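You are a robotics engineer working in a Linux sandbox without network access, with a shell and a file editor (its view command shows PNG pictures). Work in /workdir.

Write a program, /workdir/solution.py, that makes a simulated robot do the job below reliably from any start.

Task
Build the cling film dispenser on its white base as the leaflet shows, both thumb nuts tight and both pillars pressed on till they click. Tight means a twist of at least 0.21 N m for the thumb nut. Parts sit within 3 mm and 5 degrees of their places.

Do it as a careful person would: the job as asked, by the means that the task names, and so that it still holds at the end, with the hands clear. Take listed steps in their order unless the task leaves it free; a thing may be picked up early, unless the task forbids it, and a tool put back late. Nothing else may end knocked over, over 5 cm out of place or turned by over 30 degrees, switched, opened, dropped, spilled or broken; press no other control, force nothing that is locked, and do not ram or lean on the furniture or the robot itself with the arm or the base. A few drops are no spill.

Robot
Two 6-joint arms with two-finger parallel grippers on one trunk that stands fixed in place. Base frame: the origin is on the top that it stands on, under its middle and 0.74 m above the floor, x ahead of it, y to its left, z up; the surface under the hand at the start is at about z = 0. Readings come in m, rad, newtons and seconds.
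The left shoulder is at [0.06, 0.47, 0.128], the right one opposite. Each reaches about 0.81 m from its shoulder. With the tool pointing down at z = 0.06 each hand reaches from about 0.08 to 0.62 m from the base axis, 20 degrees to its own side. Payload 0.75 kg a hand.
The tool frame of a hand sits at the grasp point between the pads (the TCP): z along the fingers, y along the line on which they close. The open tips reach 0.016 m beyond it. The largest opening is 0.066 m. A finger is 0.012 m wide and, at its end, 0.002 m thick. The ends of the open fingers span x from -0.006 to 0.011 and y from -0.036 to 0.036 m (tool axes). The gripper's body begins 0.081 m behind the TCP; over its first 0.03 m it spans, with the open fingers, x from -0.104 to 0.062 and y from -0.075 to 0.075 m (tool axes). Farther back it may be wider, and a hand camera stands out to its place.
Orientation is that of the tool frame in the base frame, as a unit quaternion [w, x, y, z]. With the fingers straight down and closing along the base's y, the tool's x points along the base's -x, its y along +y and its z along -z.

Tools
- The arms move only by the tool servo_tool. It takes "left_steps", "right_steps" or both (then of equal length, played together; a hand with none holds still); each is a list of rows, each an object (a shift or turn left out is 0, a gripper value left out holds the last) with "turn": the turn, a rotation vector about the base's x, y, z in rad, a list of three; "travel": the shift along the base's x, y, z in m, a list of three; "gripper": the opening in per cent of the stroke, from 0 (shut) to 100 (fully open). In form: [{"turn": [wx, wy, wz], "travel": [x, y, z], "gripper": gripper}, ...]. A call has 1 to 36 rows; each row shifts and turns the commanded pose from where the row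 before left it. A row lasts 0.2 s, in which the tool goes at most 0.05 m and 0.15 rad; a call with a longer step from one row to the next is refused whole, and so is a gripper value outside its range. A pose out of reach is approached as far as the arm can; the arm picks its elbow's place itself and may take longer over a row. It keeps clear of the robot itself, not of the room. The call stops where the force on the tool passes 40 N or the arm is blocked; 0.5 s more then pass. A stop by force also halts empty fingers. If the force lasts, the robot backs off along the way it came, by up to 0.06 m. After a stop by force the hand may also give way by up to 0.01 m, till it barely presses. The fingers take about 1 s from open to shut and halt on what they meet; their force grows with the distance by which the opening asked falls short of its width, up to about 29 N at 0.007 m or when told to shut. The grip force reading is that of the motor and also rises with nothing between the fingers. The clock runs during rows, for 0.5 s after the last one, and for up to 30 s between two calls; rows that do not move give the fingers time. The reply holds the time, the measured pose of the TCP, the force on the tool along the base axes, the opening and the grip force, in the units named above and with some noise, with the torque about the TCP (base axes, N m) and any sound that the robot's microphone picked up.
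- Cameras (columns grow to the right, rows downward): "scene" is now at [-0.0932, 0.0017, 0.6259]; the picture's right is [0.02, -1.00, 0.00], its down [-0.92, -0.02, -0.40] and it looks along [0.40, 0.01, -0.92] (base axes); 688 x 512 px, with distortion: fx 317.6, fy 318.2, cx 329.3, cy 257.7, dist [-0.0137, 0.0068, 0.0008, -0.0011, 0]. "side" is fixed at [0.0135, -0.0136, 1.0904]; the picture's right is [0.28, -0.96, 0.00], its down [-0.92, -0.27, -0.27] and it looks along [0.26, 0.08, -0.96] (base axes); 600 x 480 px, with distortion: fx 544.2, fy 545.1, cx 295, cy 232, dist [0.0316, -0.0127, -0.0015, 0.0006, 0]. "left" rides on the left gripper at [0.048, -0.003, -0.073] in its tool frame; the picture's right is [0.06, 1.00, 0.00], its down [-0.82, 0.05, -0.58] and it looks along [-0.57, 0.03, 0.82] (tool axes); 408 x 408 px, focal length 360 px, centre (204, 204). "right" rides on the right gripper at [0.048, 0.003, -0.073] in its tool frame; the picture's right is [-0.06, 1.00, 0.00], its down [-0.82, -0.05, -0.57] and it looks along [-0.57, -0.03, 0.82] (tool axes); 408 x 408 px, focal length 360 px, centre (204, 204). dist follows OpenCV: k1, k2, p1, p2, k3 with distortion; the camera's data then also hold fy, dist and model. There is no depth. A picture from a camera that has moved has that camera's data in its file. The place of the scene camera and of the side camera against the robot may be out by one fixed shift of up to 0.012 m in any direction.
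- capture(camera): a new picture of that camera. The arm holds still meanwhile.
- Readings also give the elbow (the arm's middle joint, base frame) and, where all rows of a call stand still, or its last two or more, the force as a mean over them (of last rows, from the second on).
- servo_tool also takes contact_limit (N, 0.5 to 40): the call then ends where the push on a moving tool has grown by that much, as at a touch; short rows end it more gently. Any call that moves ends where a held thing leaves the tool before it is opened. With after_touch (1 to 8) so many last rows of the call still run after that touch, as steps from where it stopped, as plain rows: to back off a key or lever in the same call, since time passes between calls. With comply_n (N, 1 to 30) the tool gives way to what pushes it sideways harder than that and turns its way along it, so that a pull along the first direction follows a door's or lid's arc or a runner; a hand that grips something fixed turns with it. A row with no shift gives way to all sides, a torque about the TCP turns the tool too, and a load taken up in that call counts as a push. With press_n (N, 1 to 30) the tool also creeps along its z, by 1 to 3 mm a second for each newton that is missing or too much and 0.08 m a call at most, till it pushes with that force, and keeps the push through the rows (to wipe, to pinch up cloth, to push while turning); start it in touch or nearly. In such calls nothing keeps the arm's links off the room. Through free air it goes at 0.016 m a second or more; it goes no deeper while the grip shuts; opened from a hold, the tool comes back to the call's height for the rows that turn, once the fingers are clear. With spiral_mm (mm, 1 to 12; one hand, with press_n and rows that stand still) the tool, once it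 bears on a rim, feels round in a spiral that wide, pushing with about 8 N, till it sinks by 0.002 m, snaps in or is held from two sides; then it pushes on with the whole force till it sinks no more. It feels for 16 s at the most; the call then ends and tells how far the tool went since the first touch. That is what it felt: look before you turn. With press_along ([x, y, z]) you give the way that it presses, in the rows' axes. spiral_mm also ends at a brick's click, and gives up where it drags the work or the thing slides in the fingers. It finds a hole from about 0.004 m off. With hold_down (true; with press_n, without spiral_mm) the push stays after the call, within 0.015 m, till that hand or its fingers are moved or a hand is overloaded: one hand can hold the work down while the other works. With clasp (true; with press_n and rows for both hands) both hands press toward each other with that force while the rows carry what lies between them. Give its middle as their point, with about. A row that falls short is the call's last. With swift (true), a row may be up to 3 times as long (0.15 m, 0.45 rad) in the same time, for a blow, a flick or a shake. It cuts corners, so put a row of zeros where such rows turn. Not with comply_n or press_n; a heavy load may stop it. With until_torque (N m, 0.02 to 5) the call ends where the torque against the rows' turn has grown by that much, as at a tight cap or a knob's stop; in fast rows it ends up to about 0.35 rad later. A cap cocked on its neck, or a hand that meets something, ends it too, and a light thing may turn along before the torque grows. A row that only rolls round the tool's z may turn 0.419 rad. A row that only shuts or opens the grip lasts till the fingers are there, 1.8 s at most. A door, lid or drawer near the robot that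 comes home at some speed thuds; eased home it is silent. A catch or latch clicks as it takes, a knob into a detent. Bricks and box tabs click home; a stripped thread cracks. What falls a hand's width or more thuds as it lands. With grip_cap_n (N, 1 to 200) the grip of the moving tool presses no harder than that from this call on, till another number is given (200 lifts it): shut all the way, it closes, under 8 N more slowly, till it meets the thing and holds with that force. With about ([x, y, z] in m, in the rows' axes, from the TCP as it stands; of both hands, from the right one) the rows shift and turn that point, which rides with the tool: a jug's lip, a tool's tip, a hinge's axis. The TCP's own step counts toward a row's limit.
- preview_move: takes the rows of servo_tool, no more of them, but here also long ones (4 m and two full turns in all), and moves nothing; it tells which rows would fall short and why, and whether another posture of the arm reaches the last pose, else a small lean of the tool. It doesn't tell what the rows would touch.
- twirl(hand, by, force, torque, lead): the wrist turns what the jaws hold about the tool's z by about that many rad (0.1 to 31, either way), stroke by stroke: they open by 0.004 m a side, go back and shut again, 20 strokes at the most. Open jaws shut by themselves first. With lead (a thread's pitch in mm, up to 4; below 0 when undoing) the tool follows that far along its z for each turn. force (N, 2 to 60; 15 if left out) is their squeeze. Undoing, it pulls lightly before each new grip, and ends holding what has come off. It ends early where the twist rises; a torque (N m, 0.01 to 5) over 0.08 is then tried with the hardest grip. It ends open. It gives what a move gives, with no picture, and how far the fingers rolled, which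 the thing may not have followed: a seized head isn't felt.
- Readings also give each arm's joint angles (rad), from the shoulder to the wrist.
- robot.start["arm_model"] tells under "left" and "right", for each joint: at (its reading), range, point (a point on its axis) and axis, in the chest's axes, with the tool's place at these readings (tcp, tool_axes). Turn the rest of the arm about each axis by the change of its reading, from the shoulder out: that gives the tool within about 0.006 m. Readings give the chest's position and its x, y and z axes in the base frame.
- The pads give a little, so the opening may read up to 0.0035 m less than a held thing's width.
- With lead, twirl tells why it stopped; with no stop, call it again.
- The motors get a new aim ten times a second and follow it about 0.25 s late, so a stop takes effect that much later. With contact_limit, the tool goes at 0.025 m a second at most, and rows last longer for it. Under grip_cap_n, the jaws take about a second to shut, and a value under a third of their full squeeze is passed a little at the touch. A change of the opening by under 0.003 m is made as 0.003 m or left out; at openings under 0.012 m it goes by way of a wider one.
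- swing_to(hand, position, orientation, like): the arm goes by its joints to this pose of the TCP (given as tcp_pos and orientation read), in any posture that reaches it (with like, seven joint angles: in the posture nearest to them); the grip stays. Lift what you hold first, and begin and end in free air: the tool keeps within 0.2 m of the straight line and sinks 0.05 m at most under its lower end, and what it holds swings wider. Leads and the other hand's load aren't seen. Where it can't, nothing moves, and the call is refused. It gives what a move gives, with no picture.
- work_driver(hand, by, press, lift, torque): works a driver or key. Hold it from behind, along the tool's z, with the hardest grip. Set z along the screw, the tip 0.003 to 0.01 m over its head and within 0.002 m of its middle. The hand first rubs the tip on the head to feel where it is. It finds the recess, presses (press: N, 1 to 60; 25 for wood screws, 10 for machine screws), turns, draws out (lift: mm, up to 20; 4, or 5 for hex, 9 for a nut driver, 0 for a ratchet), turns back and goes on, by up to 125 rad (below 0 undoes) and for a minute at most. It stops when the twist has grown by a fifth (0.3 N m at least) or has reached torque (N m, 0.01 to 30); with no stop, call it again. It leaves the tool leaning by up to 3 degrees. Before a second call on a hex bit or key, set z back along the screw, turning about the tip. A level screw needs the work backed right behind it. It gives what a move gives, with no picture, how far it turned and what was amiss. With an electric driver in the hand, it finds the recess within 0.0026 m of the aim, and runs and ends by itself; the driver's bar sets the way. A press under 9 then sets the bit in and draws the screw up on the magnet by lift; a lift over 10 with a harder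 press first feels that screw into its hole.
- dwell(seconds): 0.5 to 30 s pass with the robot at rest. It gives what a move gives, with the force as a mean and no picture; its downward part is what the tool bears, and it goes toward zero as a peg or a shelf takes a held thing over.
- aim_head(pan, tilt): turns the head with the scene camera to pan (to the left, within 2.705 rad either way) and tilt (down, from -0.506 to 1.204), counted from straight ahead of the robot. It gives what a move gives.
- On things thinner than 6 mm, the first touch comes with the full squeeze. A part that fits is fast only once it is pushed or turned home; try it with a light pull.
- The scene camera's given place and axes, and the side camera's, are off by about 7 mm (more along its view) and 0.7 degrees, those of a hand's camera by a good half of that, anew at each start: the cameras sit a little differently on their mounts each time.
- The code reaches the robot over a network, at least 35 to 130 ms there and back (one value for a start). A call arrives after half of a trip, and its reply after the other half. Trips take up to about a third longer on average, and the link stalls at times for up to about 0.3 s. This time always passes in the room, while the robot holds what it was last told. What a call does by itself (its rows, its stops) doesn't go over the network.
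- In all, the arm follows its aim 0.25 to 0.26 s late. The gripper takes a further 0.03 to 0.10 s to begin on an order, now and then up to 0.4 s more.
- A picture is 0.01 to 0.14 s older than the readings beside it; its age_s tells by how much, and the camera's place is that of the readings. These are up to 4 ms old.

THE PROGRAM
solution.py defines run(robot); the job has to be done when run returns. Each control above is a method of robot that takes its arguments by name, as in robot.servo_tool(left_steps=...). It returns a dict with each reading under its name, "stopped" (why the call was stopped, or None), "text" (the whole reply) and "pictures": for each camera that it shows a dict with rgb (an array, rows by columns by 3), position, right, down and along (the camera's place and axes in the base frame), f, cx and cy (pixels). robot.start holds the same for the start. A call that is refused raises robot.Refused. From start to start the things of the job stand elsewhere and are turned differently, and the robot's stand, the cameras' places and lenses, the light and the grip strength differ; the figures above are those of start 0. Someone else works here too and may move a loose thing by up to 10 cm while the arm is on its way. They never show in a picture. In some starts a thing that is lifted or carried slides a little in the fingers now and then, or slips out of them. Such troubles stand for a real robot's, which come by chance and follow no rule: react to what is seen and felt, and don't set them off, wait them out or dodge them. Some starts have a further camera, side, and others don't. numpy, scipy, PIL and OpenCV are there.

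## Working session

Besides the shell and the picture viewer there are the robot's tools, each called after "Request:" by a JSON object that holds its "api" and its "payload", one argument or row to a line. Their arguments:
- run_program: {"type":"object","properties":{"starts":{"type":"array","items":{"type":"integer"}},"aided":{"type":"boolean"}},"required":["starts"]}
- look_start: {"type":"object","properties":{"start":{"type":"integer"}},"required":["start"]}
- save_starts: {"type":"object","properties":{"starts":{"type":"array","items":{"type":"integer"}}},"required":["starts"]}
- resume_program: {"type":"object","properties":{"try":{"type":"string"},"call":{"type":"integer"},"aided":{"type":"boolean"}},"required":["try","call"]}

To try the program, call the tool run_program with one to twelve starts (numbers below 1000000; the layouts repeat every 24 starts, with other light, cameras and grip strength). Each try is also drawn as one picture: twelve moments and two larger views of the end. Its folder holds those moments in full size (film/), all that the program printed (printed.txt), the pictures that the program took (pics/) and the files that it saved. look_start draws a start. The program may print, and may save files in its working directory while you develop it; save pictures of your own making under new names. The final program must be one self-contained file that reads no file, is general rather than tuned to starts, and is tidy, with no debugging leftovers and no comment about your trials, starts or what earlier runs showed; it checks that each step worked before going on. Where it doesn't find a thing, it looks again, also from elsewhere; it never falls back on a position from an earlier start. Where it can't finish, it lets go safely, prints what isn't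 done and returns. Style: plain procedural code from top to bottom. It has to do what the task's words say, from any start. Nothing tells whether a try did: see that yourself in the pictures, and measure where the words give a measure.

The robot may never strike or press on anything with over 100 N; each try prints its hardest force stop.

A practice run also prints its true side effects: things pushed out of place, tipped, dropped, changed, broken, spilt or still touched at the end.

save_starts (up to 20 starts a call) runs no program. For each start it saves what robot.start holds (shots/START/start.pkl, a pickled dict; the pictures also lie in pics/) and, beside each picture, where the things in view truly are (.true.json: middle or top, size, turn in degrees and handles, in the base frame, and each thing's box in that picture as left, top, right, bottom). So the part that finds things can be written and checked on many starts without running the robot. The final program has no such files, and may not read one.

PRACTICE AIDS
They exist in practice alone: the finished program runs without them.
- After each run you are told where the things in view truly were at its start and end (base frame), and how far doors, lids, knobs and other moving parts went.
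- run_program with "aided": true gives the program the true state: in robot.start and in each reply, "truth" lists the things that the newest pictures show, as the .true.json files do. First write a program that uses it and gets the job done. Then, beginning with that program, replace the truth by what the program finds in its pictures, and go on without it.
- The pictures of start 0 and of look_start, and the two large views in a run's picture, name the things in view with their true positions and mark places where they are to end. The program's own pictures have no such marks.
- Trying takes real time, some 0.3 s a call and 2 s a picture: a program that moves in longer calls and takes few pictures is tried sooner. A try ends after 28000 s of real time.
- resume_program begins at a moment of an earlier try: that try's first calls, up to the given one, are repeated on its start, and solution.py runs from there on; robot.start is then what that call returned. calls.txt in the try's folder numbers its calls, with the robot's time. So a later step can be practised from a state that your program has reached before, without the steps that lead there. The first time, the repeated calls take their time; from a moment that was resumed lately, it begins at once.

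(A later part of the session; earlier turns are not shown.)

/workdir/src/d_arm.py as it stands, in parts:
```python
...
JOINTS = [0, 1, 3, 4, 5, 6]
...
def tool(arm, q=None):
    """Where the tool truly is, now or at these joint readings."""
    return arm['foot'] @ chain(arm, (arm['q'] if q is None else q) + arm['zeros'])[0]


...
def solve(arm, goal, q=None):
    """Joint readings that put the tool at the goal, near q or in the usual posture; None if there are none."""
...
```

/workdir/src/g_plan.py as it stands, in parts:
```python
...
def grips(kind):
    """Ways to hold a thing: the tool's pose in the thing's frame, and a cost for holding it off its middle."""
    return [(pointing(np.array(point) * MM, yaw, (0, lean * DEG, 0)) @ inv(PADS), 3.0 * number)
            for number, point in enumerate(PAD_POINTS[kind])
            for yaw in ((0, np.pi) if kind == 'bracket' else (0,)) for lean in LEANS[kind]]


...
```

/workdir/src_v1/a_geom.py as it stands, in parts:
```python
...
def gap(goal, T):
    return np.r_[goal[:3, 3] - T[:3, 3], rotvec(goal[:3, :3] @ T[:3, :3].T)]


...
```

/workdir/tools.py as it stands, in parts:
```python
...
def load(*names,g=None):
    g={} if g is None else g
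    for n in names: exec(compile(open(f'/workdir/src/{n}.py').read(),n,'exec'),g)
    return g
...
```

Request:
{"api": "run_program", "payload": {
  "starts": [0,1]
}}

```text
start 0: the program ran to its end; ended at 1371 s after 635 calls; force stops 0; side effects: none; picture: runs/012_start0/film.png
truly, at the start (base frame, m): side bracket middle [0.371, -0.148, 0.039], turned 87.0 degrees; side bracket middle [0.374, -0.319, 0.039], turned -124.0 degrees; cup ring middle [0.195, -0.322, 0.018], turned -72.0 degrees; roller middle [0.328, 0.403, 0.026], turned -89.0 degrees; guide rod middle [0.273, 0.402, 0.026], turned -89.0 degrees; roller middle [0.39, 0.404, 0.026], turned -89.0 degrees; guide rod middle [0.445, 0.404, 0.026], turned -89.0 degrees; narrow film roll middle [0.518, 0.405, 0.037], turned -89.0 degrees; thumb nut middle [0.067, -0.061, 0.01], turned -98.0 degrees; pillar middle [0.255, -0.105, 0.029], turned -73.0 degrees; thumb nut middle [0.072, -0.112, 0.01], turned -83.0 degrees; pillar middle [0.314, -0.227, 0.029], turned -95.0 degrees; roller rack middle [0.401, 0.404, 0.016], turned -89.0 degrees; leaflet middle [0.568, -0.097, 0.133], turned -91.0 degrees; ring stand middle [0.195, -0.322, 0.007], turned -72.0 degrees
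truly, at the end (base frame, m): side bracket middle [0.366, 0.223, 0.049], turned 90.0 degrees; side bracket middle [0.366, -0.023, 0.049], turned -90.0 degrees; cup ring middle [0.241, 0.099, 0.059], turned -90.0 degrees; roller middle [0.387, 0.098, 0.077], turned -90.0 degrees; guide rod middle [0.419, 0.1, 0.077], turned -90.0 degrees; roller middle [0.345, 0.098, 0.077], turned -90.0 degrees; guide rod middle [0.313, 0.1, 0.077], turned -90.0 degrees; narrow film roll middle [0.366, 0.098, 0.113], turned -90.0 degrees; thumb nut middle [0.366, 0.238, 0.026], turned -73.0 degrees; pillar middle [0.242, 0.168, 0.039], turned -61.0 degrees; thumb nut middle [0.366, -0.038, 0.026], turned -73.0 degrees; pillar middle [0.242, 0.032, 0.039], turned -67.0 degrees; roller rack middle [0.402, 0.404, 0.016], turned -89.0 degrees; ring stand middle [0.195, -0.322, 0.007], turned -72.0 degrees
1 -0.16] sd [ 0.03  1.32  0.3   7.19 12.11  0.69] w 11.9
  base left 0.94 [ 0.78 -0.    0.06] [ 0.02 -0.   -0.18]
   lower 12.5 [ 0.41 -0.58 11.61] [ 0.05  0.02 -0.02]
   lower 3.5 [-0.63  0.4   3.02] [0.2  0.16 0.07]
   lower -3.0 [-0.58  0.65 -1.64] [ 0.08  0.04 -0.09]
  held rod 0.97 [ 0.67 -0.03 -0.21] [ 0.01 -0.49  0.01] sd [ 0.03  1.25  0.29  7.13 12.14  0.68] w 11.9
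  at bottom [-0.61  1.33 -1.41] [-0.41  0.05 -0.1 ]
  seated rod 1.00 [-0.69  0.02 -2.01] [-0.51 -0.03 -0.05] sd [ 0.05  1.35  0.88 17.52 34.81  1.3 ]
Done: far rod
survey rod(452,394,90) fil(524,400,90)
carry left rod cost 2.2  lean 0.0 q [ 0.16  0.29  1.86  0.02  1.01 -1.37] [ 1.02  0.33  1.63 -0.15  1.13 -0.44] 592
  locate rod 1.00 [ 0.64 -1.54 -1.58] [-0.01 -0.01  0.52] sd [0.04 1.13 0.66]
  gripped rod w 11.9 [-0.53 -0.39  0.02] [-0.05 -0.06  0.  ]
  held rod 0.94 [ 0.77 -0.07  0.05] [ 0.01 -0.27  0.09] sd [ 0.05  1.33  0.3   7.25 12.09  1.38] w 11.9
  base left 0.83 [-1.05  0.29  0.33] [-0.    0.04  0.1 ]
   lower 12.5 [-0.24  0.38 11.59] [ 0.17  0.12 -0.18]
   lower 3.5 [-0.17  1.29  2.33] [ 0.21  0.08 -0.17]
   lower -3.0 [ 0.41  0.33 -0.96] [-0.09 -0.21  0.06]
  held rod 0.97 [0.83 0.11 0.06] [-0.02 -0.25 -0.1 ] sd [ 0.06  1.29  0.3   7.21 12.09  1.39] w 11.9
  at bottom [ 0.55  1.15 -1.  ] [-0.36 -0.22  0.12]
  seated rod 1.00 [ 0.22  0.04 -1.59] [-0.3   0.06  0.07] sd [ 0.09  1.36  0.88 17.32 34.69  1.97]
Done: near rod
survey fil(524,399,90)
carry left film cost 0.4  lean 0.0 q [ 0.12  0.48  1.52  0.02  1.17 -1.4 ] [ 0.87  0.46  1.28  0.02  1.42 -0.67] 613
  locate film 0.94 [ 0.97 -3.46 -1.91] [-0.17 -0.   -0.19] sd [0.04 0.48 0.15]
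  locate film 0.93 [-0.09  0.12  0.19] [-0.07 -0.    0.08] sd [0.04 0.46 0.15]
  gripped film w 59.4 [ 0.89  0.68 -0.31] [ 0.02 -0.05 -0.08]
  held film 0.69 [-0.51 -0.01 -2.54] [ 0.03  2.09 -0.06] sd [ 0.05  1.82  0.12  1.79 12.09  0.98] w 59.4
  base left 1.00 [-1.37 -0.35 -0.78] [ 0.19 -0.03  0.04]
  held film 0.68 [-0.08  0.15 -1.35] [0.01 0.9  0.06] sd [ 0.05  1.92  0.09  1.82 12.07  0.93] w 59.4
  base left 0.93 [-1.25 -0.16 -0.46] [ 0.14 -0.02  0.02]
   lower 5.0 [0.16 1.27 4.88] [ 0.14  0.15 -0.  ]
   lower -3.0 [0.65 0.29 1.95] [-0.28 -0.18  0.29]
  held film 0.49 [0.67 0.07 2.86] [ 0.03  0.39 -0.02] sd [ 0.17  1.51  0.39  7.4  11.75  3.1 ] w 59.2
  at bottom [ 0.74  0.81 -0.94] [ 0.12 -0.16  0.31]
  seated film 1.00 [ 0.07  1.32 -1.58] [-0.09  0.15  0.33] sd [ 1.1   0.89  1.69 21.29 28.69 15.56]
Done: film roll
The dispenser is built.

start 1: the program ran to its end; ended at 1531 s after 667 calls; force stops 0; side effects: none; picture: runs/012_start1/film.png
truly, at the start (base frame, m): side bracket middle [0.361, -0.277, 0.039], turned 85.0 degrees; side bracket middle [0.419, -0.382, 0.039], turned -95.0 degrees; cup ring middle [0.241, -0.492, 0.018], turned -113.0 degrees; roller middle [0.154, 0.248, 0.026], turned -87.0 degrees; guide rod middle [0.099, 0.245, 0.026], turned -87.0 degrees; roller middle [0.215, 0.252, 0.026], turned -87.0 degrees; guide rod middle [0.27, 0.255, 0.026], turned -87.0 degrees; narrow film roll middle [0.343, 0.259, 0.037], turned -87.0 degrees; thumb nut middle [0.194, -0.267, 0.01], turned -99.0 degrees; pillar middle [0.244, -0.28, 0.029], turned -93.0 degrees; thumb nut middle [0.127, -0.287, 0.01], turned -88.0 degrees; pillar middle [0.245, -0.363, 0.029], turned -83.0 degrees; roller rack middle [0.226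, 0.252, 0.016], turned -87.0 degrees; leaflet middle [0.573, -0.075, 0.133], turned -86.0 degrees; ring stand middle [0.241, -0.492, 0.007], turned -113.0 degrees
truly, at the end (base frame, m): side bracket middle [0.366, 0.073, 0.049], turned 90.0 degrees; side bracket middle [0.366, -0.172, 0.049], turned -90.0 degrees; cup ring middle [0.243, -0.05, 0.059], turned -90.0 degrees; roller middle [0.387, -0.051, 0.077], turned -90.0 degrees; guide rod middle [0.099, 0.245, 0.026], turned -87.0 degrees; roller middle [0.345, -0.051, 0.077], turned -90.0 degrees; guide rod middle [0.271, 0.255, 0.026], turned -87.0 degrees; narrow film roll middle [0.343, 0.259, 0.037], turned -87.0 degrees; thumb nut middle [0.366, -0.188, 0.026], turned -68.0 degrees; pillar middle [0.242, 0.018, 0.039], turned -66.0 degrees; thumb nut middle [0.366, 0.088, 0.026], turned -144.0 degrees; pillar middle [0.242, -0.118, 0.039], turned -55.0 degrees; ring stand middle [0.241, -0.492, 0.007], turned -113.0 degrees; roller rack middle [0.227, 0.252, 0.016], turned -87.0 degrees
84  3.34] w 22.8
  at bottom [ 0.31 -0.62 -0.61] [ 0.02 -0.34  0.14]
  seated roller 0.78 [ 0.38 -0.59 -0.29] [-0.28 -0.08 -0.14] sd [ 0.22  0.94  0.9  15.84 32.7   4.02]
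Done: near roller
survey rod(259,263,93) rod(86,253,93) fil(331,260,93)
carry left rod cost 13.3  lean 27.0 q [ 1.32 -0.45  2.82  0.25  0.32 -0.43] [ 0.88  0.82  0.85  0.3   1.13 -0.78] 608
  locate rod 1.00 [ 3.12 -2.86 -0.56] [ 0.04  0.   -0.17] sd [0.14 1.61 0.61]
CARRY FAILED   611
NOT BUILT  614
survey rod(259,263,93) rod(86,253,93) fil(331,260,93)
carry left rod cost 13.3  lean 27.0 q [ 1.32 -0.45  2.82  0.26  0.32 -0.44] [ 0.88  0.82  0.85  0.3   1.13 -0.78] 615
  locate rod 1.00 [ 2.89 -2.21 -0.73] [ 0.07 -0.01 -0.15] sd [0.13 1.64 0.58]
CARRY FAILED   618
NOT BUILT  622
survey rod(259,263,93) rod(86,253,93) fil(331,260,93)
carry left rod cost 13.3  lean 27.0 q [ 1.32 -0.45  2.82  0.25  0.32 -0.44] [ 0.88  0.82  0.85  0.3   1.13 -0.78] 623
  locate rod 1.00 [ 2.7  -2.18 -0.79] [ 0.06 -0.   -0.17] sd [0.14 1.68 0.57]
CARRY FAILED   626
NOT BUILT  630
survey rod(259,263,93) rod(86,253,93) fil(331,260,93)
carry left rod cost 13.3  lean 27.0 q [ 1.32 -0.45  2.82  0.25  0.32 -0.44] [ 0.88  0.82  0.85  0.3   1.13 -0.78] 631
  locate rod 1.00 [ 2.91 -2.36 -0.79] [ 0.08 -0.01 -0.2 ] sd [0.13 1.63 0.58]
CARRY FAILED   634
NOT BUILT  638
survey rod(259,263,93) rod(86,253,93) fil(331,260,93)
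carry left rod cost 13.3  lean 27.0 q [ 1.32 -0.45  2.82  0.25  0.32 -0.44] [ 0.88  0.82  0.85  0.3   1.13 -0.78] 639
  locate rod 1.00 [ 3.   -2.48 -0.79] [ 0.09 -0.   -0.25] sd [0.13 1.65 0.58]
CARRY FAILED   642
NOT BUILT  646
survey rod(259,263,93) rod(86,253,93) fil(331,260,93)
carry left rod cost 13.3  lean 27.0 q [ 1.32 -0.45  2.82  0.25  0.32 -0.44] [ 0.88  0.82  0.85  0.3   1.13 -0.78] 647
  locate rod 1.00 [ 3.01 -2.65 -0.7 ] [ 0.08 -0.01 -0.12] sd [0.13 1.64 0.58]
CARRY FAILED   650
NOT BUILT  654
survey rod(259,263,93) rod(86,253,93) fil(331,260,93)
carry left rod cost 13.3  lean 27.0 q [ 1.32 -0.45  2.82  0.25  0.32 -0.44] [ 0.88  0.82  0.85  0.3   1.13 -0.78] 655
  locate rod 1.00 [ 2.89 -2.56 -0.61] [ 0.08 -0.01 -0.14] sd [0.13 1.61 0.59]
CARRY FAILED   658
NOT BUILT  661
survey rod(259,263,93) rod(86,253,93) fil(331,260,93)
carry left rod cost 13.3  lean 27.0 q [ 1.32 -0.45  2.82  0.25  0.32 -0.44] [ 0.88  0.82  0.85  0.3   1.13 -0.78] 662
  locate rod 1.00 [ 3.01 -2.31 -0.79] [ 0.07 -0.01 -0.2 ] sd [0.13 1.64 0.58]
CARRY FAILED   665
NOT BUILT  668
Not done: far rod, near rod, film roll
```

View /workdir/runs/012_start0/film.png

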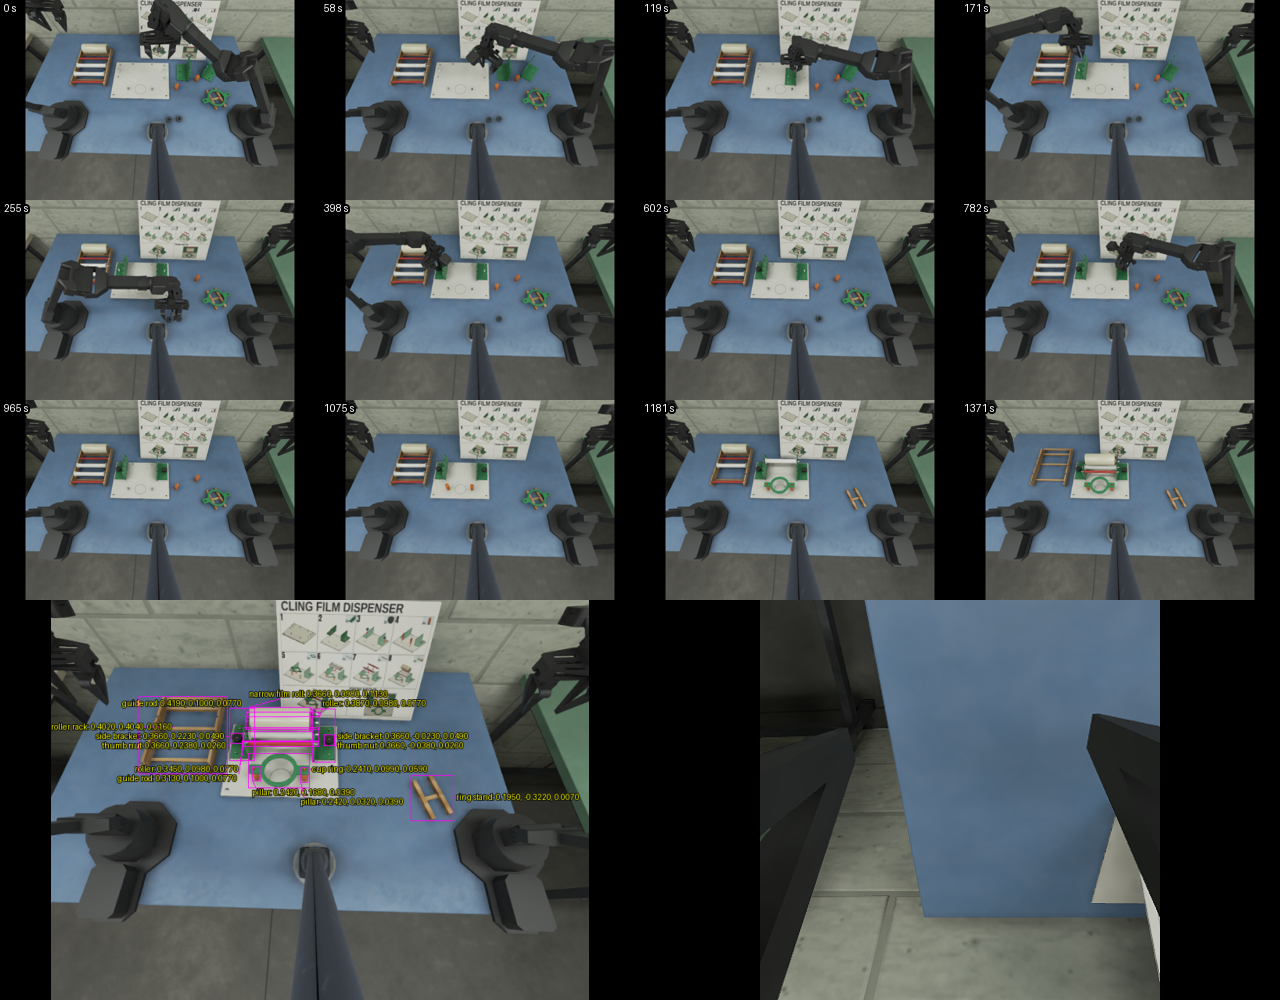

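```bash
cd /workdir && grep -v -e '^$' -e 'lower' -e '^  base' runs/012_start0/printed.txt | awk '!/stroke/ || /False/ || /stroke (0|1|20) /' | cut -c1-165 | head -120
```

```text
survey rin(199,-331,107) bra(395,-305,145) bra(374,-188,-3) pil(319,-237,0) pil(260,-115,0) nut(76,-121,2) nut(71,-70,0) rod(452,397,89) rod(280,392,90) fil(524,399,
left errors [  2.55 -11.39  -0.99  -0.22   6.9   -9.43  -2.7   -1.76 -21.16 -25.73 -30.89  -0.03   0.26  -0.14   3.3   -0.15  -0.25] misfit [ 2.61 32.98 11.13  1.83 
right errors [ 14.06 -10.73   0.45   1.84   7.78   8.76  -0.82   0.53 -24.53  32.34 -11.92   0.04  -0.45   0.27  -4.2   -2.05   0.5 ] misfit [ 9.21 21.87  7.94  4.54
survey rin(199,-331,107) bra(395,-305,145) bra(374,-188,-3) pil(320,-238,0) pil(260,-115,0) nut(76,-121,2) nut(71,-70,0) rod(452,394,89) rod(280,396,90) fil(524,399,
carry right bracket cost 1.4 relay lean 10.0 q [ 0.83  0.24  1.81 -0.15  0.96  0.99] [ 1.12  0.68  1.04 -0.14  1.31  1.18] 38
  locate bracket 0.96 [ 2.31 -0.2  -0.64] [-0.06  0.1   0.15] sd [0.35 0.16 0.65]
  gripped bracket w 5.5 [ 0.03  0.54 -1.04] [ 0.38 -0.21  0.12]
  held bracket 0.90 [ 0.16 -0.38  0.81] [ 0.21 -0.08  0.09] sd [0.36 0.26 0.79 3.96 7.72 1.32] w 5.5
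  held bracket 0.90 [ 0.05 -0.17 -0.57] [ 0.14 -0.04 -0.01] sd [0.31 0.15 0.42 2.19 7.66 1.27] w 5.5
  at bottom [-0.88  1.58 -0.93] [ 0.11 -0.01  0.06]
NOT BUILT relay 56
survey rin(199,-331,107) bra(395,-305,145) pil(319,-237,0) pil(260,-115,0) nut(76,-121,2) nut(71,-70,1) rod(452,398,89) rod(280,396,90) fil(524,399,90) rol(335,393,9
carry left bracket cost 0.8  lean 0.0 q [1.03 0.68 1.03 0.01 1.46 1.07] [0.72 0.28 1.7  0.02 1.2  0.76] 57
  locate bracket 0.98 [0.04 0.58 1.43] [-0.48  0.05 -0.15] sd [0.28 0.12 0.48]
  gripped bracket w 5.5 [-0.36 -0.28 -0.23] [ 0.43  0.07 -0.14]
  held bracket 0.86 [-0.76  0.42  2.03] [-0.3  -0.14 -0.13] sd [0.32 0.13 0.33 1.93 5.79 0.93] w 5.5
  held bracket 0.91 [ 0.73 -0.21 -0.43] [ 0.2   0.25 -0.  ] sd [0.36 0.13 0.35 2.04 5.71 0.95] w 5.5
  at bottom [-0.83 -0.3  -0.56] [-0.36  0.04  0.12]
  seated bracket 0.96 [-0.51 -0.1  -0.99] [-0.06 -0.43 -0.03] sd [0.46 0.23 0.9  3.6  7.65 1.65]
Done: left side bracket
survey rin(199,-331,107) bra(395,-305,145) pil(320,-237,0) pil(260,-115,0) nut(76,-121,2) nut(71,-70,2) rod(452,397,89) rod(280,396,90) fil(524,399,90) rol(335,393,9
carry right bracket cost 2.7  lean -10.0 q [ 0.58  0.11  1.99 -0.18  0.95  1.31] [ 1.06  0.74  0.94 -0.14  1.35  1.11] 80
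  locate bracket 0.98 [ 2.09  0.45 -0.6 ] [ 0.17 -0.04  0.25] sd [0.21 0.31 0.7 ]
  gripped bracket w 5.5 [-0.42 -0.14 -0.47] [0.14 0.01 0.03]
  held bracket 0.87 [ 0.18 -0.41  0.94] [ 0.21 -0.03  0.08] sd [0.34 0.13 0.34 1.92 3.89 1.16] w 5.5
  held bracket 0.85 [ 0.21 -0.07 -0.12] [0.06 0.02 0.01] sd [0.77 0.2  0.57 3.09 5.5  1.23] w 5.5
  at bottom [ 0.31  0.15 -1.74] [-0.09 -0.07  0.15]
  seated bracket 0.96 [ 0.37  0.76 -1.25] [ 0.2  -0.6   0.16] sd [0.57 0.26 1.   3.82 6.14 2.03]
Done: right side bracket
survey rin(199,-332,107) pil(259,-114,0) pil(319,-237,0) nut(76,-121,2) nut(71,-70,0) rod(453,398,89) rod(280,396,90) fil(524,399,90) rol(335,393,90) rol(397,394,90)
carry left nut cost 7.1  lean -23.0 q [1.39 0.78 1.12 0.44 1.37 1.32] [0.43 0.35 1.82 0.45 1.19 1.04] 111
  locate nut 0.91 [2.18 0.56 2.56] [-0.01 -0.04 -0.18] sd [0.22 0.21 0.72]
  gripped nut w 27.8 [ 0.18 -0.61 -0.21] [-0.31 -0.07  0.07]
  held nut 0.93 [0.37 0.19 0.08] [ 0.02  1.   -0.28] sd [ 0.35  0.36  0.32 20.13 19.26  9.27] w 27.8
  held nut 0.96 [-0.14 -0.02 -0.13] [0.02 0.37 0.04] sd [ 0.29  0.33  0.34 18.3  15.76 11.13] w 27.8
  at bottom [-0.23 -0.59  9.43] [-1.02  0.23  0.47]
   stroke 0 True [-0.27 -0.66  0.29] -0.004 [-0.2, -0.25, 0.01] 0.0284
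   stroke 1 True [-0.11 -0.43  0.53] -0.012 [-0.29, -0.13, 0.1] 0.0284
   stroke 20 True [ 0.05 -0.18 -0.21] 0.002 [0.17, 0.23, -0.01] 0.0275
   >> 253 servo_tool ['stopped in row 8 (left hand): the torque grew by the amount asked; the commanded pose is now the measured one']
STOPPED stopped in row 8 (left hand): the torque grew by the amount asked; the commanded pose is now the measured one
   stroke 34 False [ 0.05  0.45 -1.78] -0.260 [-0.02, 0.32, -0.17] 0.0278
   load -0.032 [-0.09, -0.15, 0.12] 0.0278
   load -0.046 [0.0, 0.11, 0.19] 0.0278
   load -0.052 [-0.03, 0.02, 0.23] 0.0278
   load -0.052 [0.0, 0.01, 0.24] 0.0275
   load -0.047 [-0.08, -0.07, 0.23] 0.0275
   load -0.053 [0.06, 0.09, 0.3] 0.0275
   load -0.053 [-0.03, -0.03, 0.32] 0.0275
   load -0.057 [0.03, 0.1, 0.39] 0.0275
   load -0.062 [0.07, 0.19, 0.34] 0.0275
   load -0.066 [0.13, 0.16, 0.39] 0.0275
  seated nut 0.85 [-0.26  0.5   2.06] [-0.43  0.05 -0.06] sd [ 0.31  0.3   1.29 23.   18.82 20.18]
Done: left thumb nut
survey rin(199,-332,107) pil(319,-237,0) pil(260,-115,0) nut(76,-121,1) rod(452,398,90) rod(280,396,90) fil(524,399,90) rol(335,393,90) rol(397,394,90)
carry right nut cost 2.1  lean 0.0 q [1.56 0.23 2.02 0.02 0.87 0.51] [ 0.96  0.69  1.17  0.02  1.25 -0.33] 272
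  locate nut 0.91 [ 1.72 -1.05  2.32] [ 0.1  -0.12 -0.3 ] sd [0.18 0.22 0.53]
  gripped nut w 28.1 [-0.04  0.8  -0.84] [ 0.26 -0.23 -0.05]
  held nut 0.92 [-0.82 -0.32  1.03] [ 0.29 -3.21 -0.18] sd [ 0.17  0.19  0.35 11.7   9.59 11.42] w 28.1
  held nut 0.95 [-0.13 -0.01  0.05] [ 0.   -0.13 -0.08] sd [ 0.15  0.16  0.32 11.19  9.12 11.07] w 28.1
  held nut 0.86 [-0.26  0.02 -0.13] [-0.   -2.09 -0.05] sd [ 0.15  0.18  0.3  10.91  9.36 11.46] w 28.1
  at bottom [0.53 0.43 7.62] [ 2.35 -0.74 -0.18]
   stroke 0 True [0.47 0.94 2.46] 0.011 [0.02, -0.37, 0.07] 0.0278
   stroke 1 True [0.46 0.71 2.17] 0.014 [-0.18, -0.33, 0.05] 0.0275
   stroke 20 True [-0.32 -0.53  0.62] 0.007 [0.03, 0.15, 0.03] 0.0275
   >> 420 servo_tool ['stopped in row 4 (right hand): the torque grew by the amount asked; the commanded pose is now the measured one']
STOPPED stopped in row 4 (right hand): the torque grew by the amount asked; the commanded pose is now the measured one
   stroke 34 False [ 0.3  -0.    0.95] 0.875 [-0.1, 0.05, -0.21] 0.0281
   load 0.032 [0.18, -0.25, 0.04] 0.0281
   load 0.048 [0.15, -0.11, 0.19] 0.0281
   load 0.050 [0.16, -0.12, 0.23] 0.0281
   load 0.040 [0.2, -0.15, 0.12] 0.0278
   load 0.043 [0.18, -0.19, 0.19] 0.0278
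   load 0.049 [0.18, -0.18, 0.17] 0.0278
   load 0.051 [-0.17, 0.06, 0.24] 0.0275
   load 0.046 [0.23, -0.18, 0.29] 0.0275
   load 0.050 [-0.11, -0.04, 0.3] 0.0275
   load 0.057 [-0.17, 0.11, 0.37] 0.0275
   load 0.059 [0.26, -0.12, 0.34] 0.0275
   load 0.063 [-0.17, 0.17, 0.38] 0.0275
   load 0.063 [0.16, -0.09, 0.42] 0.0275
  seated nut 0.84 [ 0.12 -0.1   2.39] [ 0.68  0.4  -1.22] sd [ 0.34  0.36  1.33 23.68 19.95 22.87]
Done: right thumb nut
survey rin(199,-331,107) pil(259,-114,0) pil(319,-237,0) rod(453,398,90) rod(280,396,90) fil(524,400,90) rol(335,393,90) rol(397,394,90)
carry left pillar cost 3.4  lean 12.0 q [ 1.23  0.87  0.85  0.03  1.24 -0.04] [ 1.    0.05  2.18  0.02  0.73 -0.01] 442
  locate pillar 0.93 [ 1.14  0.24 -1.01] [-0.22  0.04  1.49] sd [0.22 0.4  0.65]
  gripped pillar w 18.6 [ 0.29 -0.66 -0.17] [ 0.14 -0.44  0.33]
  held pillar 0.92 [-0.52 -0.08  1.01] [ 0.31  0.46 -0.14] sd [ 0.22  0.28  0.51 11.33  7.28 16.83] w 18.6
  held pillar 0.92 [ 0.52 -0.03  0.02] [ 0.04  1.12 -0.02] sd [ 0.23  0.27  0.52 12.16  7.57 16.74] w 18.6
  at bottom [ 0.03  0.02 -0.22] [ 0.99  0.43 -0.08]
   press [-0.08 -0.24 -0.12] [-2.6, 6.2, 12.7]
   >> 460 servo_tool ['heard: snap']
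   press [ 0.04 -0.87 -0.59] [-5.1, 8.8, 16.8]
  seated pillar 0.98 [-0.26  0.3  -1.31] [0.27 0.24 0.02] sd [ 0.43  0.63  0.88 12.22  9.68 32.86]
Done: left pillar
survey rin(199,-331,107) pil(319,-237,0) rod(453,394,89) rod(280,396,90) fil(524,399,90) rol(335,393,90) rol(397,394,90)
carry right pillar cost 0.1  lean 0.0 q [0.77 0.15 2.06 0.02 0.9  0.01] [ 1.23  0.71  1.11  0.02  1.3  -0.06] 468
  locate pillar 1.00 [ 1.95  0.72 -0.19] [ 0.24  0.04 -0.25] sd [0.29 0.3  0.75]
  gripped pillar w 18.3 [ 0.75  0.11 -0.16] [-0.73  0.03  0.19]
  held pillar 0.82 [-0.17 -0.25  1.29] [-0.23  0.48 -0.01] sd [ 0.34  0.5   0.92 10.38  7.85 17.33] w 18.3
  held pillar 0.80 [-0.14  0.06  0.33] [ 0.08 -0.01 -0.01] sd [ 0.32  0.47  0.86  9.81  6.95 17.28] w 18.3
  at bottom [ 0.23  0.79 -0.9 ] [ 0.15 -0.13  0.17]
   press [-0.05 -0.14 -0.11] [1.1, 2.7, 7.0]
   press [ 0.15  0.13 -0.18] [0.8, 2.6, 11.5]
   press [ 0.22  0.21 -0.26] [0.0, 2.1, 12.9]
   >> 490 servo_tool ['heard: snap']
   press [ 0.33  0.58 -1.  ] [-0.9, 0.8, 13.8]
  seated pillar 0.84 [-0.1   0.48 -1.72] [0.08 0.06 0.04] sd [ 0.46  0.56  1.29 14.51 11.86 33.67]
Done: right pillar
survey rin(199,-332,107) rod(452,394,89) rod(280,396,90) fil(524,399,90) rol(335,393,90) rol(397,394,90)
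carry right ring cost 2.6  lean 10.0 q [ 0.33 -0.37  2.7   0.26  0.78 -1.7 ] [ 1.21  0.58  1.28  0.08  1.09 -0.36] 498
  locate ring 0.94 [ 2.74 -0.42  0.35] [ 0.32  0.56 -0.05] sd [0.07 0.14 0.17]
   >> 500 servo_tool ["right hand out of reach, approached as far as the arm can: row 4 (row 4: the arm would meet the robot's body; short by 0.006 m and 0.0 rad)"]
  gripped ring w 25.2 [-0.43 -0.45  0.16] [-0.17  0.19  0.16]
  held ring 0.92 [-0.23 -0.77  0.48] [ 0.32 -0.05  0.43] sd [0.1  0.19 0.14 1.74 2.97 1.48] w 25.2
  held ring 0.89 [-0.25  0.03 -0.43] [-0.09 -0.54 -0.02] sd [0.1  0.18 0.14 1.97 2.98 1.49] w 25.2
  at bottom [-0.89  0.02 -0.96] [0.51 0.24 0.06]
  seated ring 0.97 [-1.04  0.06 -1.11] [0.23 0.32 0.15] sd [0.05 0.14 0.17 2.64 3.13 1.09]
Done: cup ring
survey rod(452,397,89) rod(280,392,90) fil(524,399,90) rol(335,393,90) rol(397,394,90)
```

```bash
cd /workdir && grep -v -e '^$' -e 'lower' -e '^  base' -e survey runs/012_start1/printed.txt | awk '!/stroke/ || /False/' | cut -c1-175 | sed -n '1,112p' | grep -v -e held -e gripped; python - <<'E'
from tools import *
V=load('a_geom','b_shapes','c_vision','d_arm','e_scene','f_hand','g_plan','h_work','i_main',g={'LOG':[]}); globals().update(V)
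np.set_printoptions(linewidth=220,suppress=True,precision=3)
C,L,I,cell=pickle.load(open('runs/012_start1/log.pkl','rb'))
for n in range(607,614):
    name,kw,r=C[n]; print(n,name,len(kw.get('left_steps',[])),r.get('left_joint angles'),r.get('left_tcp_pos'),r['stopped'] if 'stopped' in r else '')
E
```

```text
left errors [-12.9    7.67  -0.87  -2.97   7.12   4.74  -1.18  -3.33  35.6  -17.62 -23.18   0.12   0.59   0.07   5.59  -1.77  -0.6 ] misfit [ 3.28 15.23  9.39  5.03 17.43  4.1
right errors [-15.7    2.42  -0.12   2.37   3.74 -24.6    1.31  -2.71  70.19 -11.27  21.44  -0.13  -0.38  -0.42  -3.48  -0.26   0.46] misfit [6.72 0.89 4.28 8.34 3.71 6.95 2.5
carry right bracket cost 8.3  lean 27.0 q [ 0.73 -0.09  2.33 -0.67  0.66  1.22] [ 1.2   0.82  0.86 -0.54  1.31  1.25] 38
  locate bracket 0.99 [ 1.54 -0.28 -1.66] [-0.01  0.15  0.18] sd [0.53 0.18 0.59]
  at bottom [-0.35  0.37 -1.55] [ 0.26 -0.12  0.05]
  seated bracket 0.97 [ 0.71  0.61 -2.54] [0.01 0.33 0.04] sd [ 0.83  0.36  0.83  4.91 16.41  2.41]
Done: left side bracket
carry right bracket cost 0.1  lean 0.0 q [ 0.35  0.19  1.86 -0.07  1.1   0.38] [ 0.84  0.39  1.52 -0.07  1.24  0.8 ] 66
  locate bracket 0.97 [ 1.3   0.12 -0.21] [ 0.2   0.25 -0.05] sd [0.26 0.19 0.64]
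  at bottom [ 1.05  0.18 -1.75] [-0.16 -0.14  0.1 ]
  seated bracket 0.95 [-0.63  1.24  1.21] [0.63 0.35 0.15] sd [ 0.35  0.12  0.55  1.88 11.02  1.61]
Done: right side bracket
carry right nut cost 2.0 relay lean 0.0 q [ 1.24 -0.24  2.6  -0.08  0.8  -0.11] [ 1.27  0.55  1.44 -0.07  1.17 -0.08] 92
  locate nut 0.91 [ 1.86 -0.38  1.89] [ 0.18  0.03 -1.13] sd [0.16 0.26 0.57]
  at bottom [-0.61  0.78  0.64] [ 0.23 -0.02 -0.06]
NOT BUILT relay 111
carry left nut cost 3.8  lean 0.0 q [ 1.28  0.65  1.27 -0.05  1.25 -0.28] [ 0.9   0.58  1.37 -0.04  1.22 -0.39] 112
  locate nut 0.90 [-0.24  0.8   1.72] [-0.17 -0.05  2.44] sd [0.14 0.27 0.53]
  at bottom [ 0.08 -0.35  8.16] [-2.53 -0.57  0.61]
   >> 284 servo_tool ['stopped in row 5 (left hand): the torque grew by the amount asked; the commanded pose is now the measured one']
STOPPED stopped in row 5 (left hand): the torque grew by the amount asked; the commanded pose is now the measured one
   stroke 35 False [0.21 0.79 1.09] -0.595 [0.11, 0.14, -0.2] 0.0275
   load -0.030 [0.0, -0.25, 0.05] 0.0275
   load -0.039 [0.15, -0.01, 0.17] 0.0275
   load -0.043 [0.15, 0.06, 0.2] 0.0275
   load -0.050 [0.17, 0.06, 0.22] 0.0275
   load -0.050 [0.13, -0.01, 0.28] 0.0275
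   load -0.054 [0.16, 0.02, 0.31] 0.0275
   load -0.053 [0.17, -0.02, 0.33] 0.0275
   load -0.049 [0.18, 0.09, 0.38] 0.0275
   load -0.053 [0.03, -0.03, 0.39] 0.0275
  seated nut 0.90 [0.02 0.38 2.28] [-0.86  0.17  1.32] sd [ 0.28  0.3   1.22 21.41 17.98 20.87]
Done: left thumb nut
carry right nut cost 2.1  lean 0.0 q [ 1.01 -0.09  2.44 -0.08  0.81  0.5 ] [ 0.77  0.36  1.74 -0.08  1.06 -0.58] 302
  locate nut 0.96 [ 0.8  -0.78  1.45] [ 0.09 -0.16 -0.91] sd [0.25 0.2  0.54]
  at bottom [0.28 0.44 7.45] [ 2.2  -0.83  0.15]
   >> 451 servo_tool ['stopped in row 8 (right hand): the torque grew by the amount asked; the commanded pose is now the measured one']
STOPPED stopped in row 8 (right hand): the torque grew by the amount asked; the commanded pose is now the measured one
   stroke 34 False [-0.1  -0.37 -0.09] 0.352 [-0.11, -0.15, -0.17] 0.0275
   load 0.034 [-0.01, -0.31, 0.15] 0.0275
   load 0.048 [0.01, -0.09, 0.15] 0.0275
   load 0.050 [0.01, -0.08, 0.23] 0.0275
   load 0.054 [0.07, -0.07, 0.25] 0.0275
   load 0.061 [0.03, -0.02, 0.26] 0.0275
   load 0.061 [0.16, -0.01, 0.3] 0.0275
   load 0.065 [0.07, -0.03, 0.32] 0.0275
   load 0.067 [0.11, -0.02, 0.41] 0.0275
   load 0.068 [0.13, -0.09, 0.4] 0.0275
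   load 0.070 [0.16, 0.0, 0.41] 0.0275
  seated nut 0.85 [ 0.22 -0.48  1.92] [ 0.47  0.11 -0.02] sd [ 0.33  0.32  1.21 23.87 20.35 20.4 ]
Done: right thumb nut
carry right pillar cost 0.0  lean 0.0 q [ 0.83 -0.07  2.35 -0.08  0.88  0.  ] [ 1.23  0.68  1.15 -0.07  1.32 -0.12] 470
  locate pillar 1.00 [ 2.14 -0.02 -0.18] [ 0.19 -0.04  0.25] sd [0.3  0.26 0.71]
  at bottom [-0.03  1.1  -0.36] [ 1.11 -0.17  0.19]
   press [-0.02 -0.06 -0.01] [1.2, 4.0, 6.1]
   press [-0.02 -0.06 -0.01] [-0.5, 0.2, 7.1]
   press [ 0.37  0.3  -0.29] [-0.6, 1.9, 12.5]
   press [ 0.42  0.42 -0.43] [-0.2, -0.7, 14.0]
   press [ 0.37  0.41 -0.34] [-2.4, -1.7, 17.3]
   press [ 0.54  0.82 -0.59] [-1.6, -2.8, 18.4]
   >> 494 servo_tool ['heard: snap']
   press [ 0.45  0.57 -1.58] [-1.3, -6.1, 20.9]
  seated pillar 0.96 [ 0.12  0.63 -1.65] [0.07 0.06 0.07] sd [ 0.38  0.46  1.13 12.62  9.83 33.4 ]
Done: left pillar
carry right pillar cost 0.0  lean 0.0 q [ 0.56 -0.23  2.52 -0.08  0.87 -0.01] [ 1.11  0.29  1.82 -0.08  1.05  0.03] 502
  locate pillar 1.00 [ 1.39 -0.25 -0.37] [ 0.13 -0.07  1.61] sd [0.37 0.25 0.71]
  at bottom [ 0.22  0.71 -0.66] [ 0.45 -0.02  0.45]
   press [-0.02  0.1   0.1 ] [-1.2, -0.3, 6.2]
   press [ 0.05  0.51 -0.12] [-2.7, -2.2, 12.8]
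   >> 525 servo_tool ['heard: snap']
   press [ 0.16  0.31 -1.14] [-1.5, -3.8, 15.9]
  seated pillar 0.98 [ 0.25  0.74 -1.86] [0.1  0.09 0.01] sd [ 0.4   0.43  1.13 11.63 10.73 33.24]
Done: right pillar
carry right ring cost 2.8  lean 10.0 q [-0.63 -0.32  2.66  0.15  0.87 -2.  ] [ 1.07  0.18  1.91  0.03  0.91 -0.6 ] 533
  locate ring 0.93 [ 1.64  0.62 -0.82] [0.35 0.35 0.06] sd [0.08 0.13 0.17]
   >> 535 servo_tool ["right hand out of reach, approached as far as the arm can: row 3 (row 3: the arm would meet the robot's body; short by 0.01 m and 0.0 rad)"]
  at bottom [ 0.78  0.96 -0.74] [ 0.52 -0.2   0.16]
  seated ring 0.95 [ 0.58  0.63 -1.02] [0.18 0.32 0.17] sd [0.05 0.14 0.16 2.42 3.3  1.09]
Done: cup ring
carry left roller cost 4.0  lean 20.0 q [ 1.05 -0.31  2.66  0.28  0.51 -0.71] [ 1.    0.73  0.99  0.01  1.06 -0.61] 562
  locate roller 0.99 [1.9  1.13 0.1 ] [-0.09  0.01 -0.04] sd [0.08 0.85 0.41]
  at bottom [ 0.1  -1.35 -1.63] [-0.24 -0.19 -0.08]
607 capture 0 None None None
608 servo_tool 36 [1.34, -0.639, 0.0, 2.707, 0.086, 0.621, -0.218] [0.1006, 0.253, 0.082] None
609 servo_tool 2 [1.337, -0.637, 0.0, 2.707, 0.099, 0.623, -0.243] [0.0995, 0.2535, 0.0815] None
610 capture 0 None None None
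611 servo_tool 12 [1.339, -0.747, 0.0, 2.541, 0.065, 0.89, -0.187] [0.1008, 0.253, 0.1429] None
612 servo_tool 3 [1.339, -0.747, 0.0, 2.543, 0.065, 0.89, -0.187] [0.1008, 0.253, 0.1428] None
613 servo_tool 36 [0.075, -0.365, 0.0, 1.859, -0.08, 1.655, 0.082] [0.307, 0.4674, 0.2535] None
```

```bash
cd /workdir && python - <<'E'
from tools import *
V=load('a_geom','b_shapes','c_vision','d_arm','e_scene','f_hand','g_plan','h_work','i_main',g={'LOG':[]}); globals().update(V)
np.set_printoptions(linewidth=220,suppress=True,precision=3)
C,L,I,cell=pickle.load(open('runs/012_start1/log.pkl','rb'))
arm=cell['arms']['left']; arm['q']=np.array(C[609][2]['left_joint angles'])[JOINTS]
print(tool(arm))
print([ (x[0],x[1]) for x in I[-3:]])
v=[x for x in I if x[0]==610][0][2]; T=v['last'][-1]; print(T)
for g,c in grips('rod'):
    goal=T@g; print(c,gap(goal,tool(arm)),solve(arm,goal,arm['q']),solve(arm,goal))
E
```

```text
[[-0.06   0.998  0.026  0.085]
 [ 0.883  0.066 -0.464  0.256]
 [-0.465 -0.005 -0.885  0.084]
 [ 0.     0.     0.     1.   ]]
[(649, 'locate rod 1.00'), (657, 'locate rod 1.00'), (664, 'locate rod 1.00')]
[[ 0.052  0.999  0.     0.09 ]
 [-0.999  0.052 -0.001  0.25 ]
 [-0.001  0.     1.     0.025]
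 [ 0.     0.     0.     1.   ]]
0.0 [ 0.005 -0.006 -0.053  0.484  0.023 -0.015] [ 1.394 -0.164  2.477 -0.046  0.854 -0.1  ] [ 1.394 -0.164  2.477 -0.046  0.854 -0.1  ]
0.0 [ 0.005 -0.005 -0.053  0.309  0.013 -0.015] [ 1.371 -0.273  2.596 -0.005  0.671 -0.153] [ 1.371 -0.273  2.596 -0.005  0.671 -0.153]
0.0 [ 0.005 -0.004 -0.053  0.135  0.003 -0.014] [ 1.338 -0.369  2.717  0.088  0.478 -0.266] [ 1.338 -0.369  2.717  0.088  0.478 -0.266]
0.0 [ 0.005 -0.003 -0.053 -0.004 -0.005 -0.014] [ 1.302 -0.428  2.813  0.291  0.317 -0.491] [ 1.302 -0.428  2.813  0.291  0.317 -0.491]
3.0 [ 0.003  0.019 -0.053  0.484  0.023 -0.015] [ 1.379 -0.246  2.557 -0.046  0.855 -0.115] [ 1.379 -0.246  2.557 -0.046  0.855 -0.115]
3.0 [ 0.003  0.02  -0.053  0.309  0.013 -0.015] [ 1.349 -0.365  2.672 -0.     0.688 -0.179] [ 1.349 -0.365  2.672 -0.     0.688 -0.179]
3.0 [ 0.003  0.021 -0.053  0.135  0.003 -0.014] [ 1.305 -0.474  2.788  0.103  0.514 -0.309] [ 1.305 -0.474  2.788  0.103  0.514 -0.309]
3.0 [ 0.003  0.022 -0.053 -0.004 -0.005 -0.014] [ 1.253 -0.547  2.882  0.304  0.376 -0.541] [ 1.253 -0.547  2.882  0.304  0.376 -0.541]
```

```bash
cd /workdir && python - <<'E'
from tools import *
np.set_printoptions(linewidth=220,suppress=True,precision=3)
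for run,a,b in(('012_start0',498,507),('012_start1',533,542)):
  C,L,I,cell=pickle.load(open(f'runs/{run}/log.pkl','rb'))
  for n in range(a,b):
    name,kw,r=C[n]; print(n,name,len(kw.get('right_steps',[])),r.get('right_joint angles'),r.get('right_tcp_pos'),r.get('right_width'),r.get('time'))
    if 'body' in r['text']:
        for row in kw['right_steps']: print('    ',np.array(row['travel'])*1000,np.array(row['turn']),row.get('gripper'))
E
```

```text
498 servo_tool 32 [0.309, -0.524, 0.0, 2.606, 0.236, 1.035, -1.653] [0.2103, -0.3799, 0.0754] 0.0655 1086.2
499 capture 0 None None None None
500 servo_tool 6 [0.302, -0.45, 0.0, 2.646, 0.257, 0.929, -1.695] [0.2128, -0.3799, 0.0531] 0.0374 1088.5
     [-2.55  -0.728 -7.321] [ 0.002  0.016 -0.001] 57.57575757575757
     [ 1.705 -0.74  -8.924] [-0.003 -0.001 -0.003] None
     [  1.653  -0.359 -10.35 ] [-0.004 -0.001  0.   ] None
     [ 1.136 -0.267 -7.148] [-0.003 -0.001  0.   ] None
     [0. 0. 0.] [0. 0. 0.] None
     [2.68  1.03  3.177] [ 0.002 -0.012  0.002] None
501 servo_tool 3 [0.3, -0.449, 0.0, 2.646, 0.255, 0.93, -1.696] [0.213, -0.3806, 0.0527] 0.0374 1089.7
502 servo_tool 3 [0.3, -0.449, 0.0, 2.646, 0.25, 0.927, -1.695] [0.2141, -0.3812, 0.0525] 0.0374 1090.9
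503 servo_tool 9 [0.314, -0.354, 0.0, 2.69, 0.269, 0.792, -1.716] [0.214, -0.3802, 0.0262] 0.0374 1093.3
504 servo_tool 3 [0.309, -0.354, 0.0, 2.69, 0.267, 0.792, -1.721] [0.2147, -0.3811, 0.026] 0.0374 1094.5
505 servo_tool 3 [0.314, -0.354, 0.0, 2.69, 0.265, 0.791, -1.709] [0.2147, -0.3809, 0.026] 0.0374 1095.7
506 servo_tool 3 [0.309, -0.354, 0.0, 2.69, 0.264, 0.791, -1.716] [0.2152, -0.3815, 0.0261] 0.0374 1096.9
533 servo_tool 32 [-0.639, -0.459, 0.0, 2.553, 0.12, 1.107, -1.948] [0.2082, -0.5534, 0.075] 0.0656 1173.0
534 capture 0 None None None None
535 servo_tool 6 [-0.639, -0.421, 0.0, 2.587, 0.131, 1.044, -1.958] [0.208, -0.552, 0.0603] 0.0384 1175.2
     [-1.395  1.818 -6.885] [0.011 0.009 0.003] 57.57575757575757
     [ 0.444  0.806 -9.714] [0.003 0.001 0.002] None
     [  0.524   0.974 -11.251] [0.003 0.001 0.003] None
     [ 0.366  0.696 -7.743] [0.002 0.001 0.002] None
     [0. 0. 0.] [0. 0. 0.] None
     [ 2.015 -2.625  3.073] [-0.009 -0.009 -0.004] None
536 servo_tool 3 [-0.63, -0.429, 0.0, 2.578, 0.131, 1.075, -1.95] [0.2068, -0.5488, 0.0639] 0.0384 1176.4
537 servo_tool 3 [-0.635, -0.426, 0.0, 2.569, 0.131, 1.08, -1.955] [0.2078, -0.5503, 0.0655] 0.0384 1177.7
538 servo_tool 3 [-0.634, -0.422, 0.0, 2.569, 0.129, 1.086, -1.951] [0.2071, -0.5499, 0.0653] 0.0384 1178.9
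539 servo_tool 3 [-0.632, -0.424, 0.0, 2.571, 0.126, 1.075, -1.95] [0.208, -0.5506, 0.0646] 0.0384 1180.2
540 servo_tool 12 [-0.628, -0.314, 0.0, 2.644, 0.15, 0.888, -1.991] [0.2095, -0.5496, 0.0273] 0.0384 1183.3
541 servo_tool 3 [-0.625, -0.304, 0.0, 2.642, 0.15, 0.885, -1.99] [0.2098, -0.5493, 0.0261] 0.0384 1184.5
```

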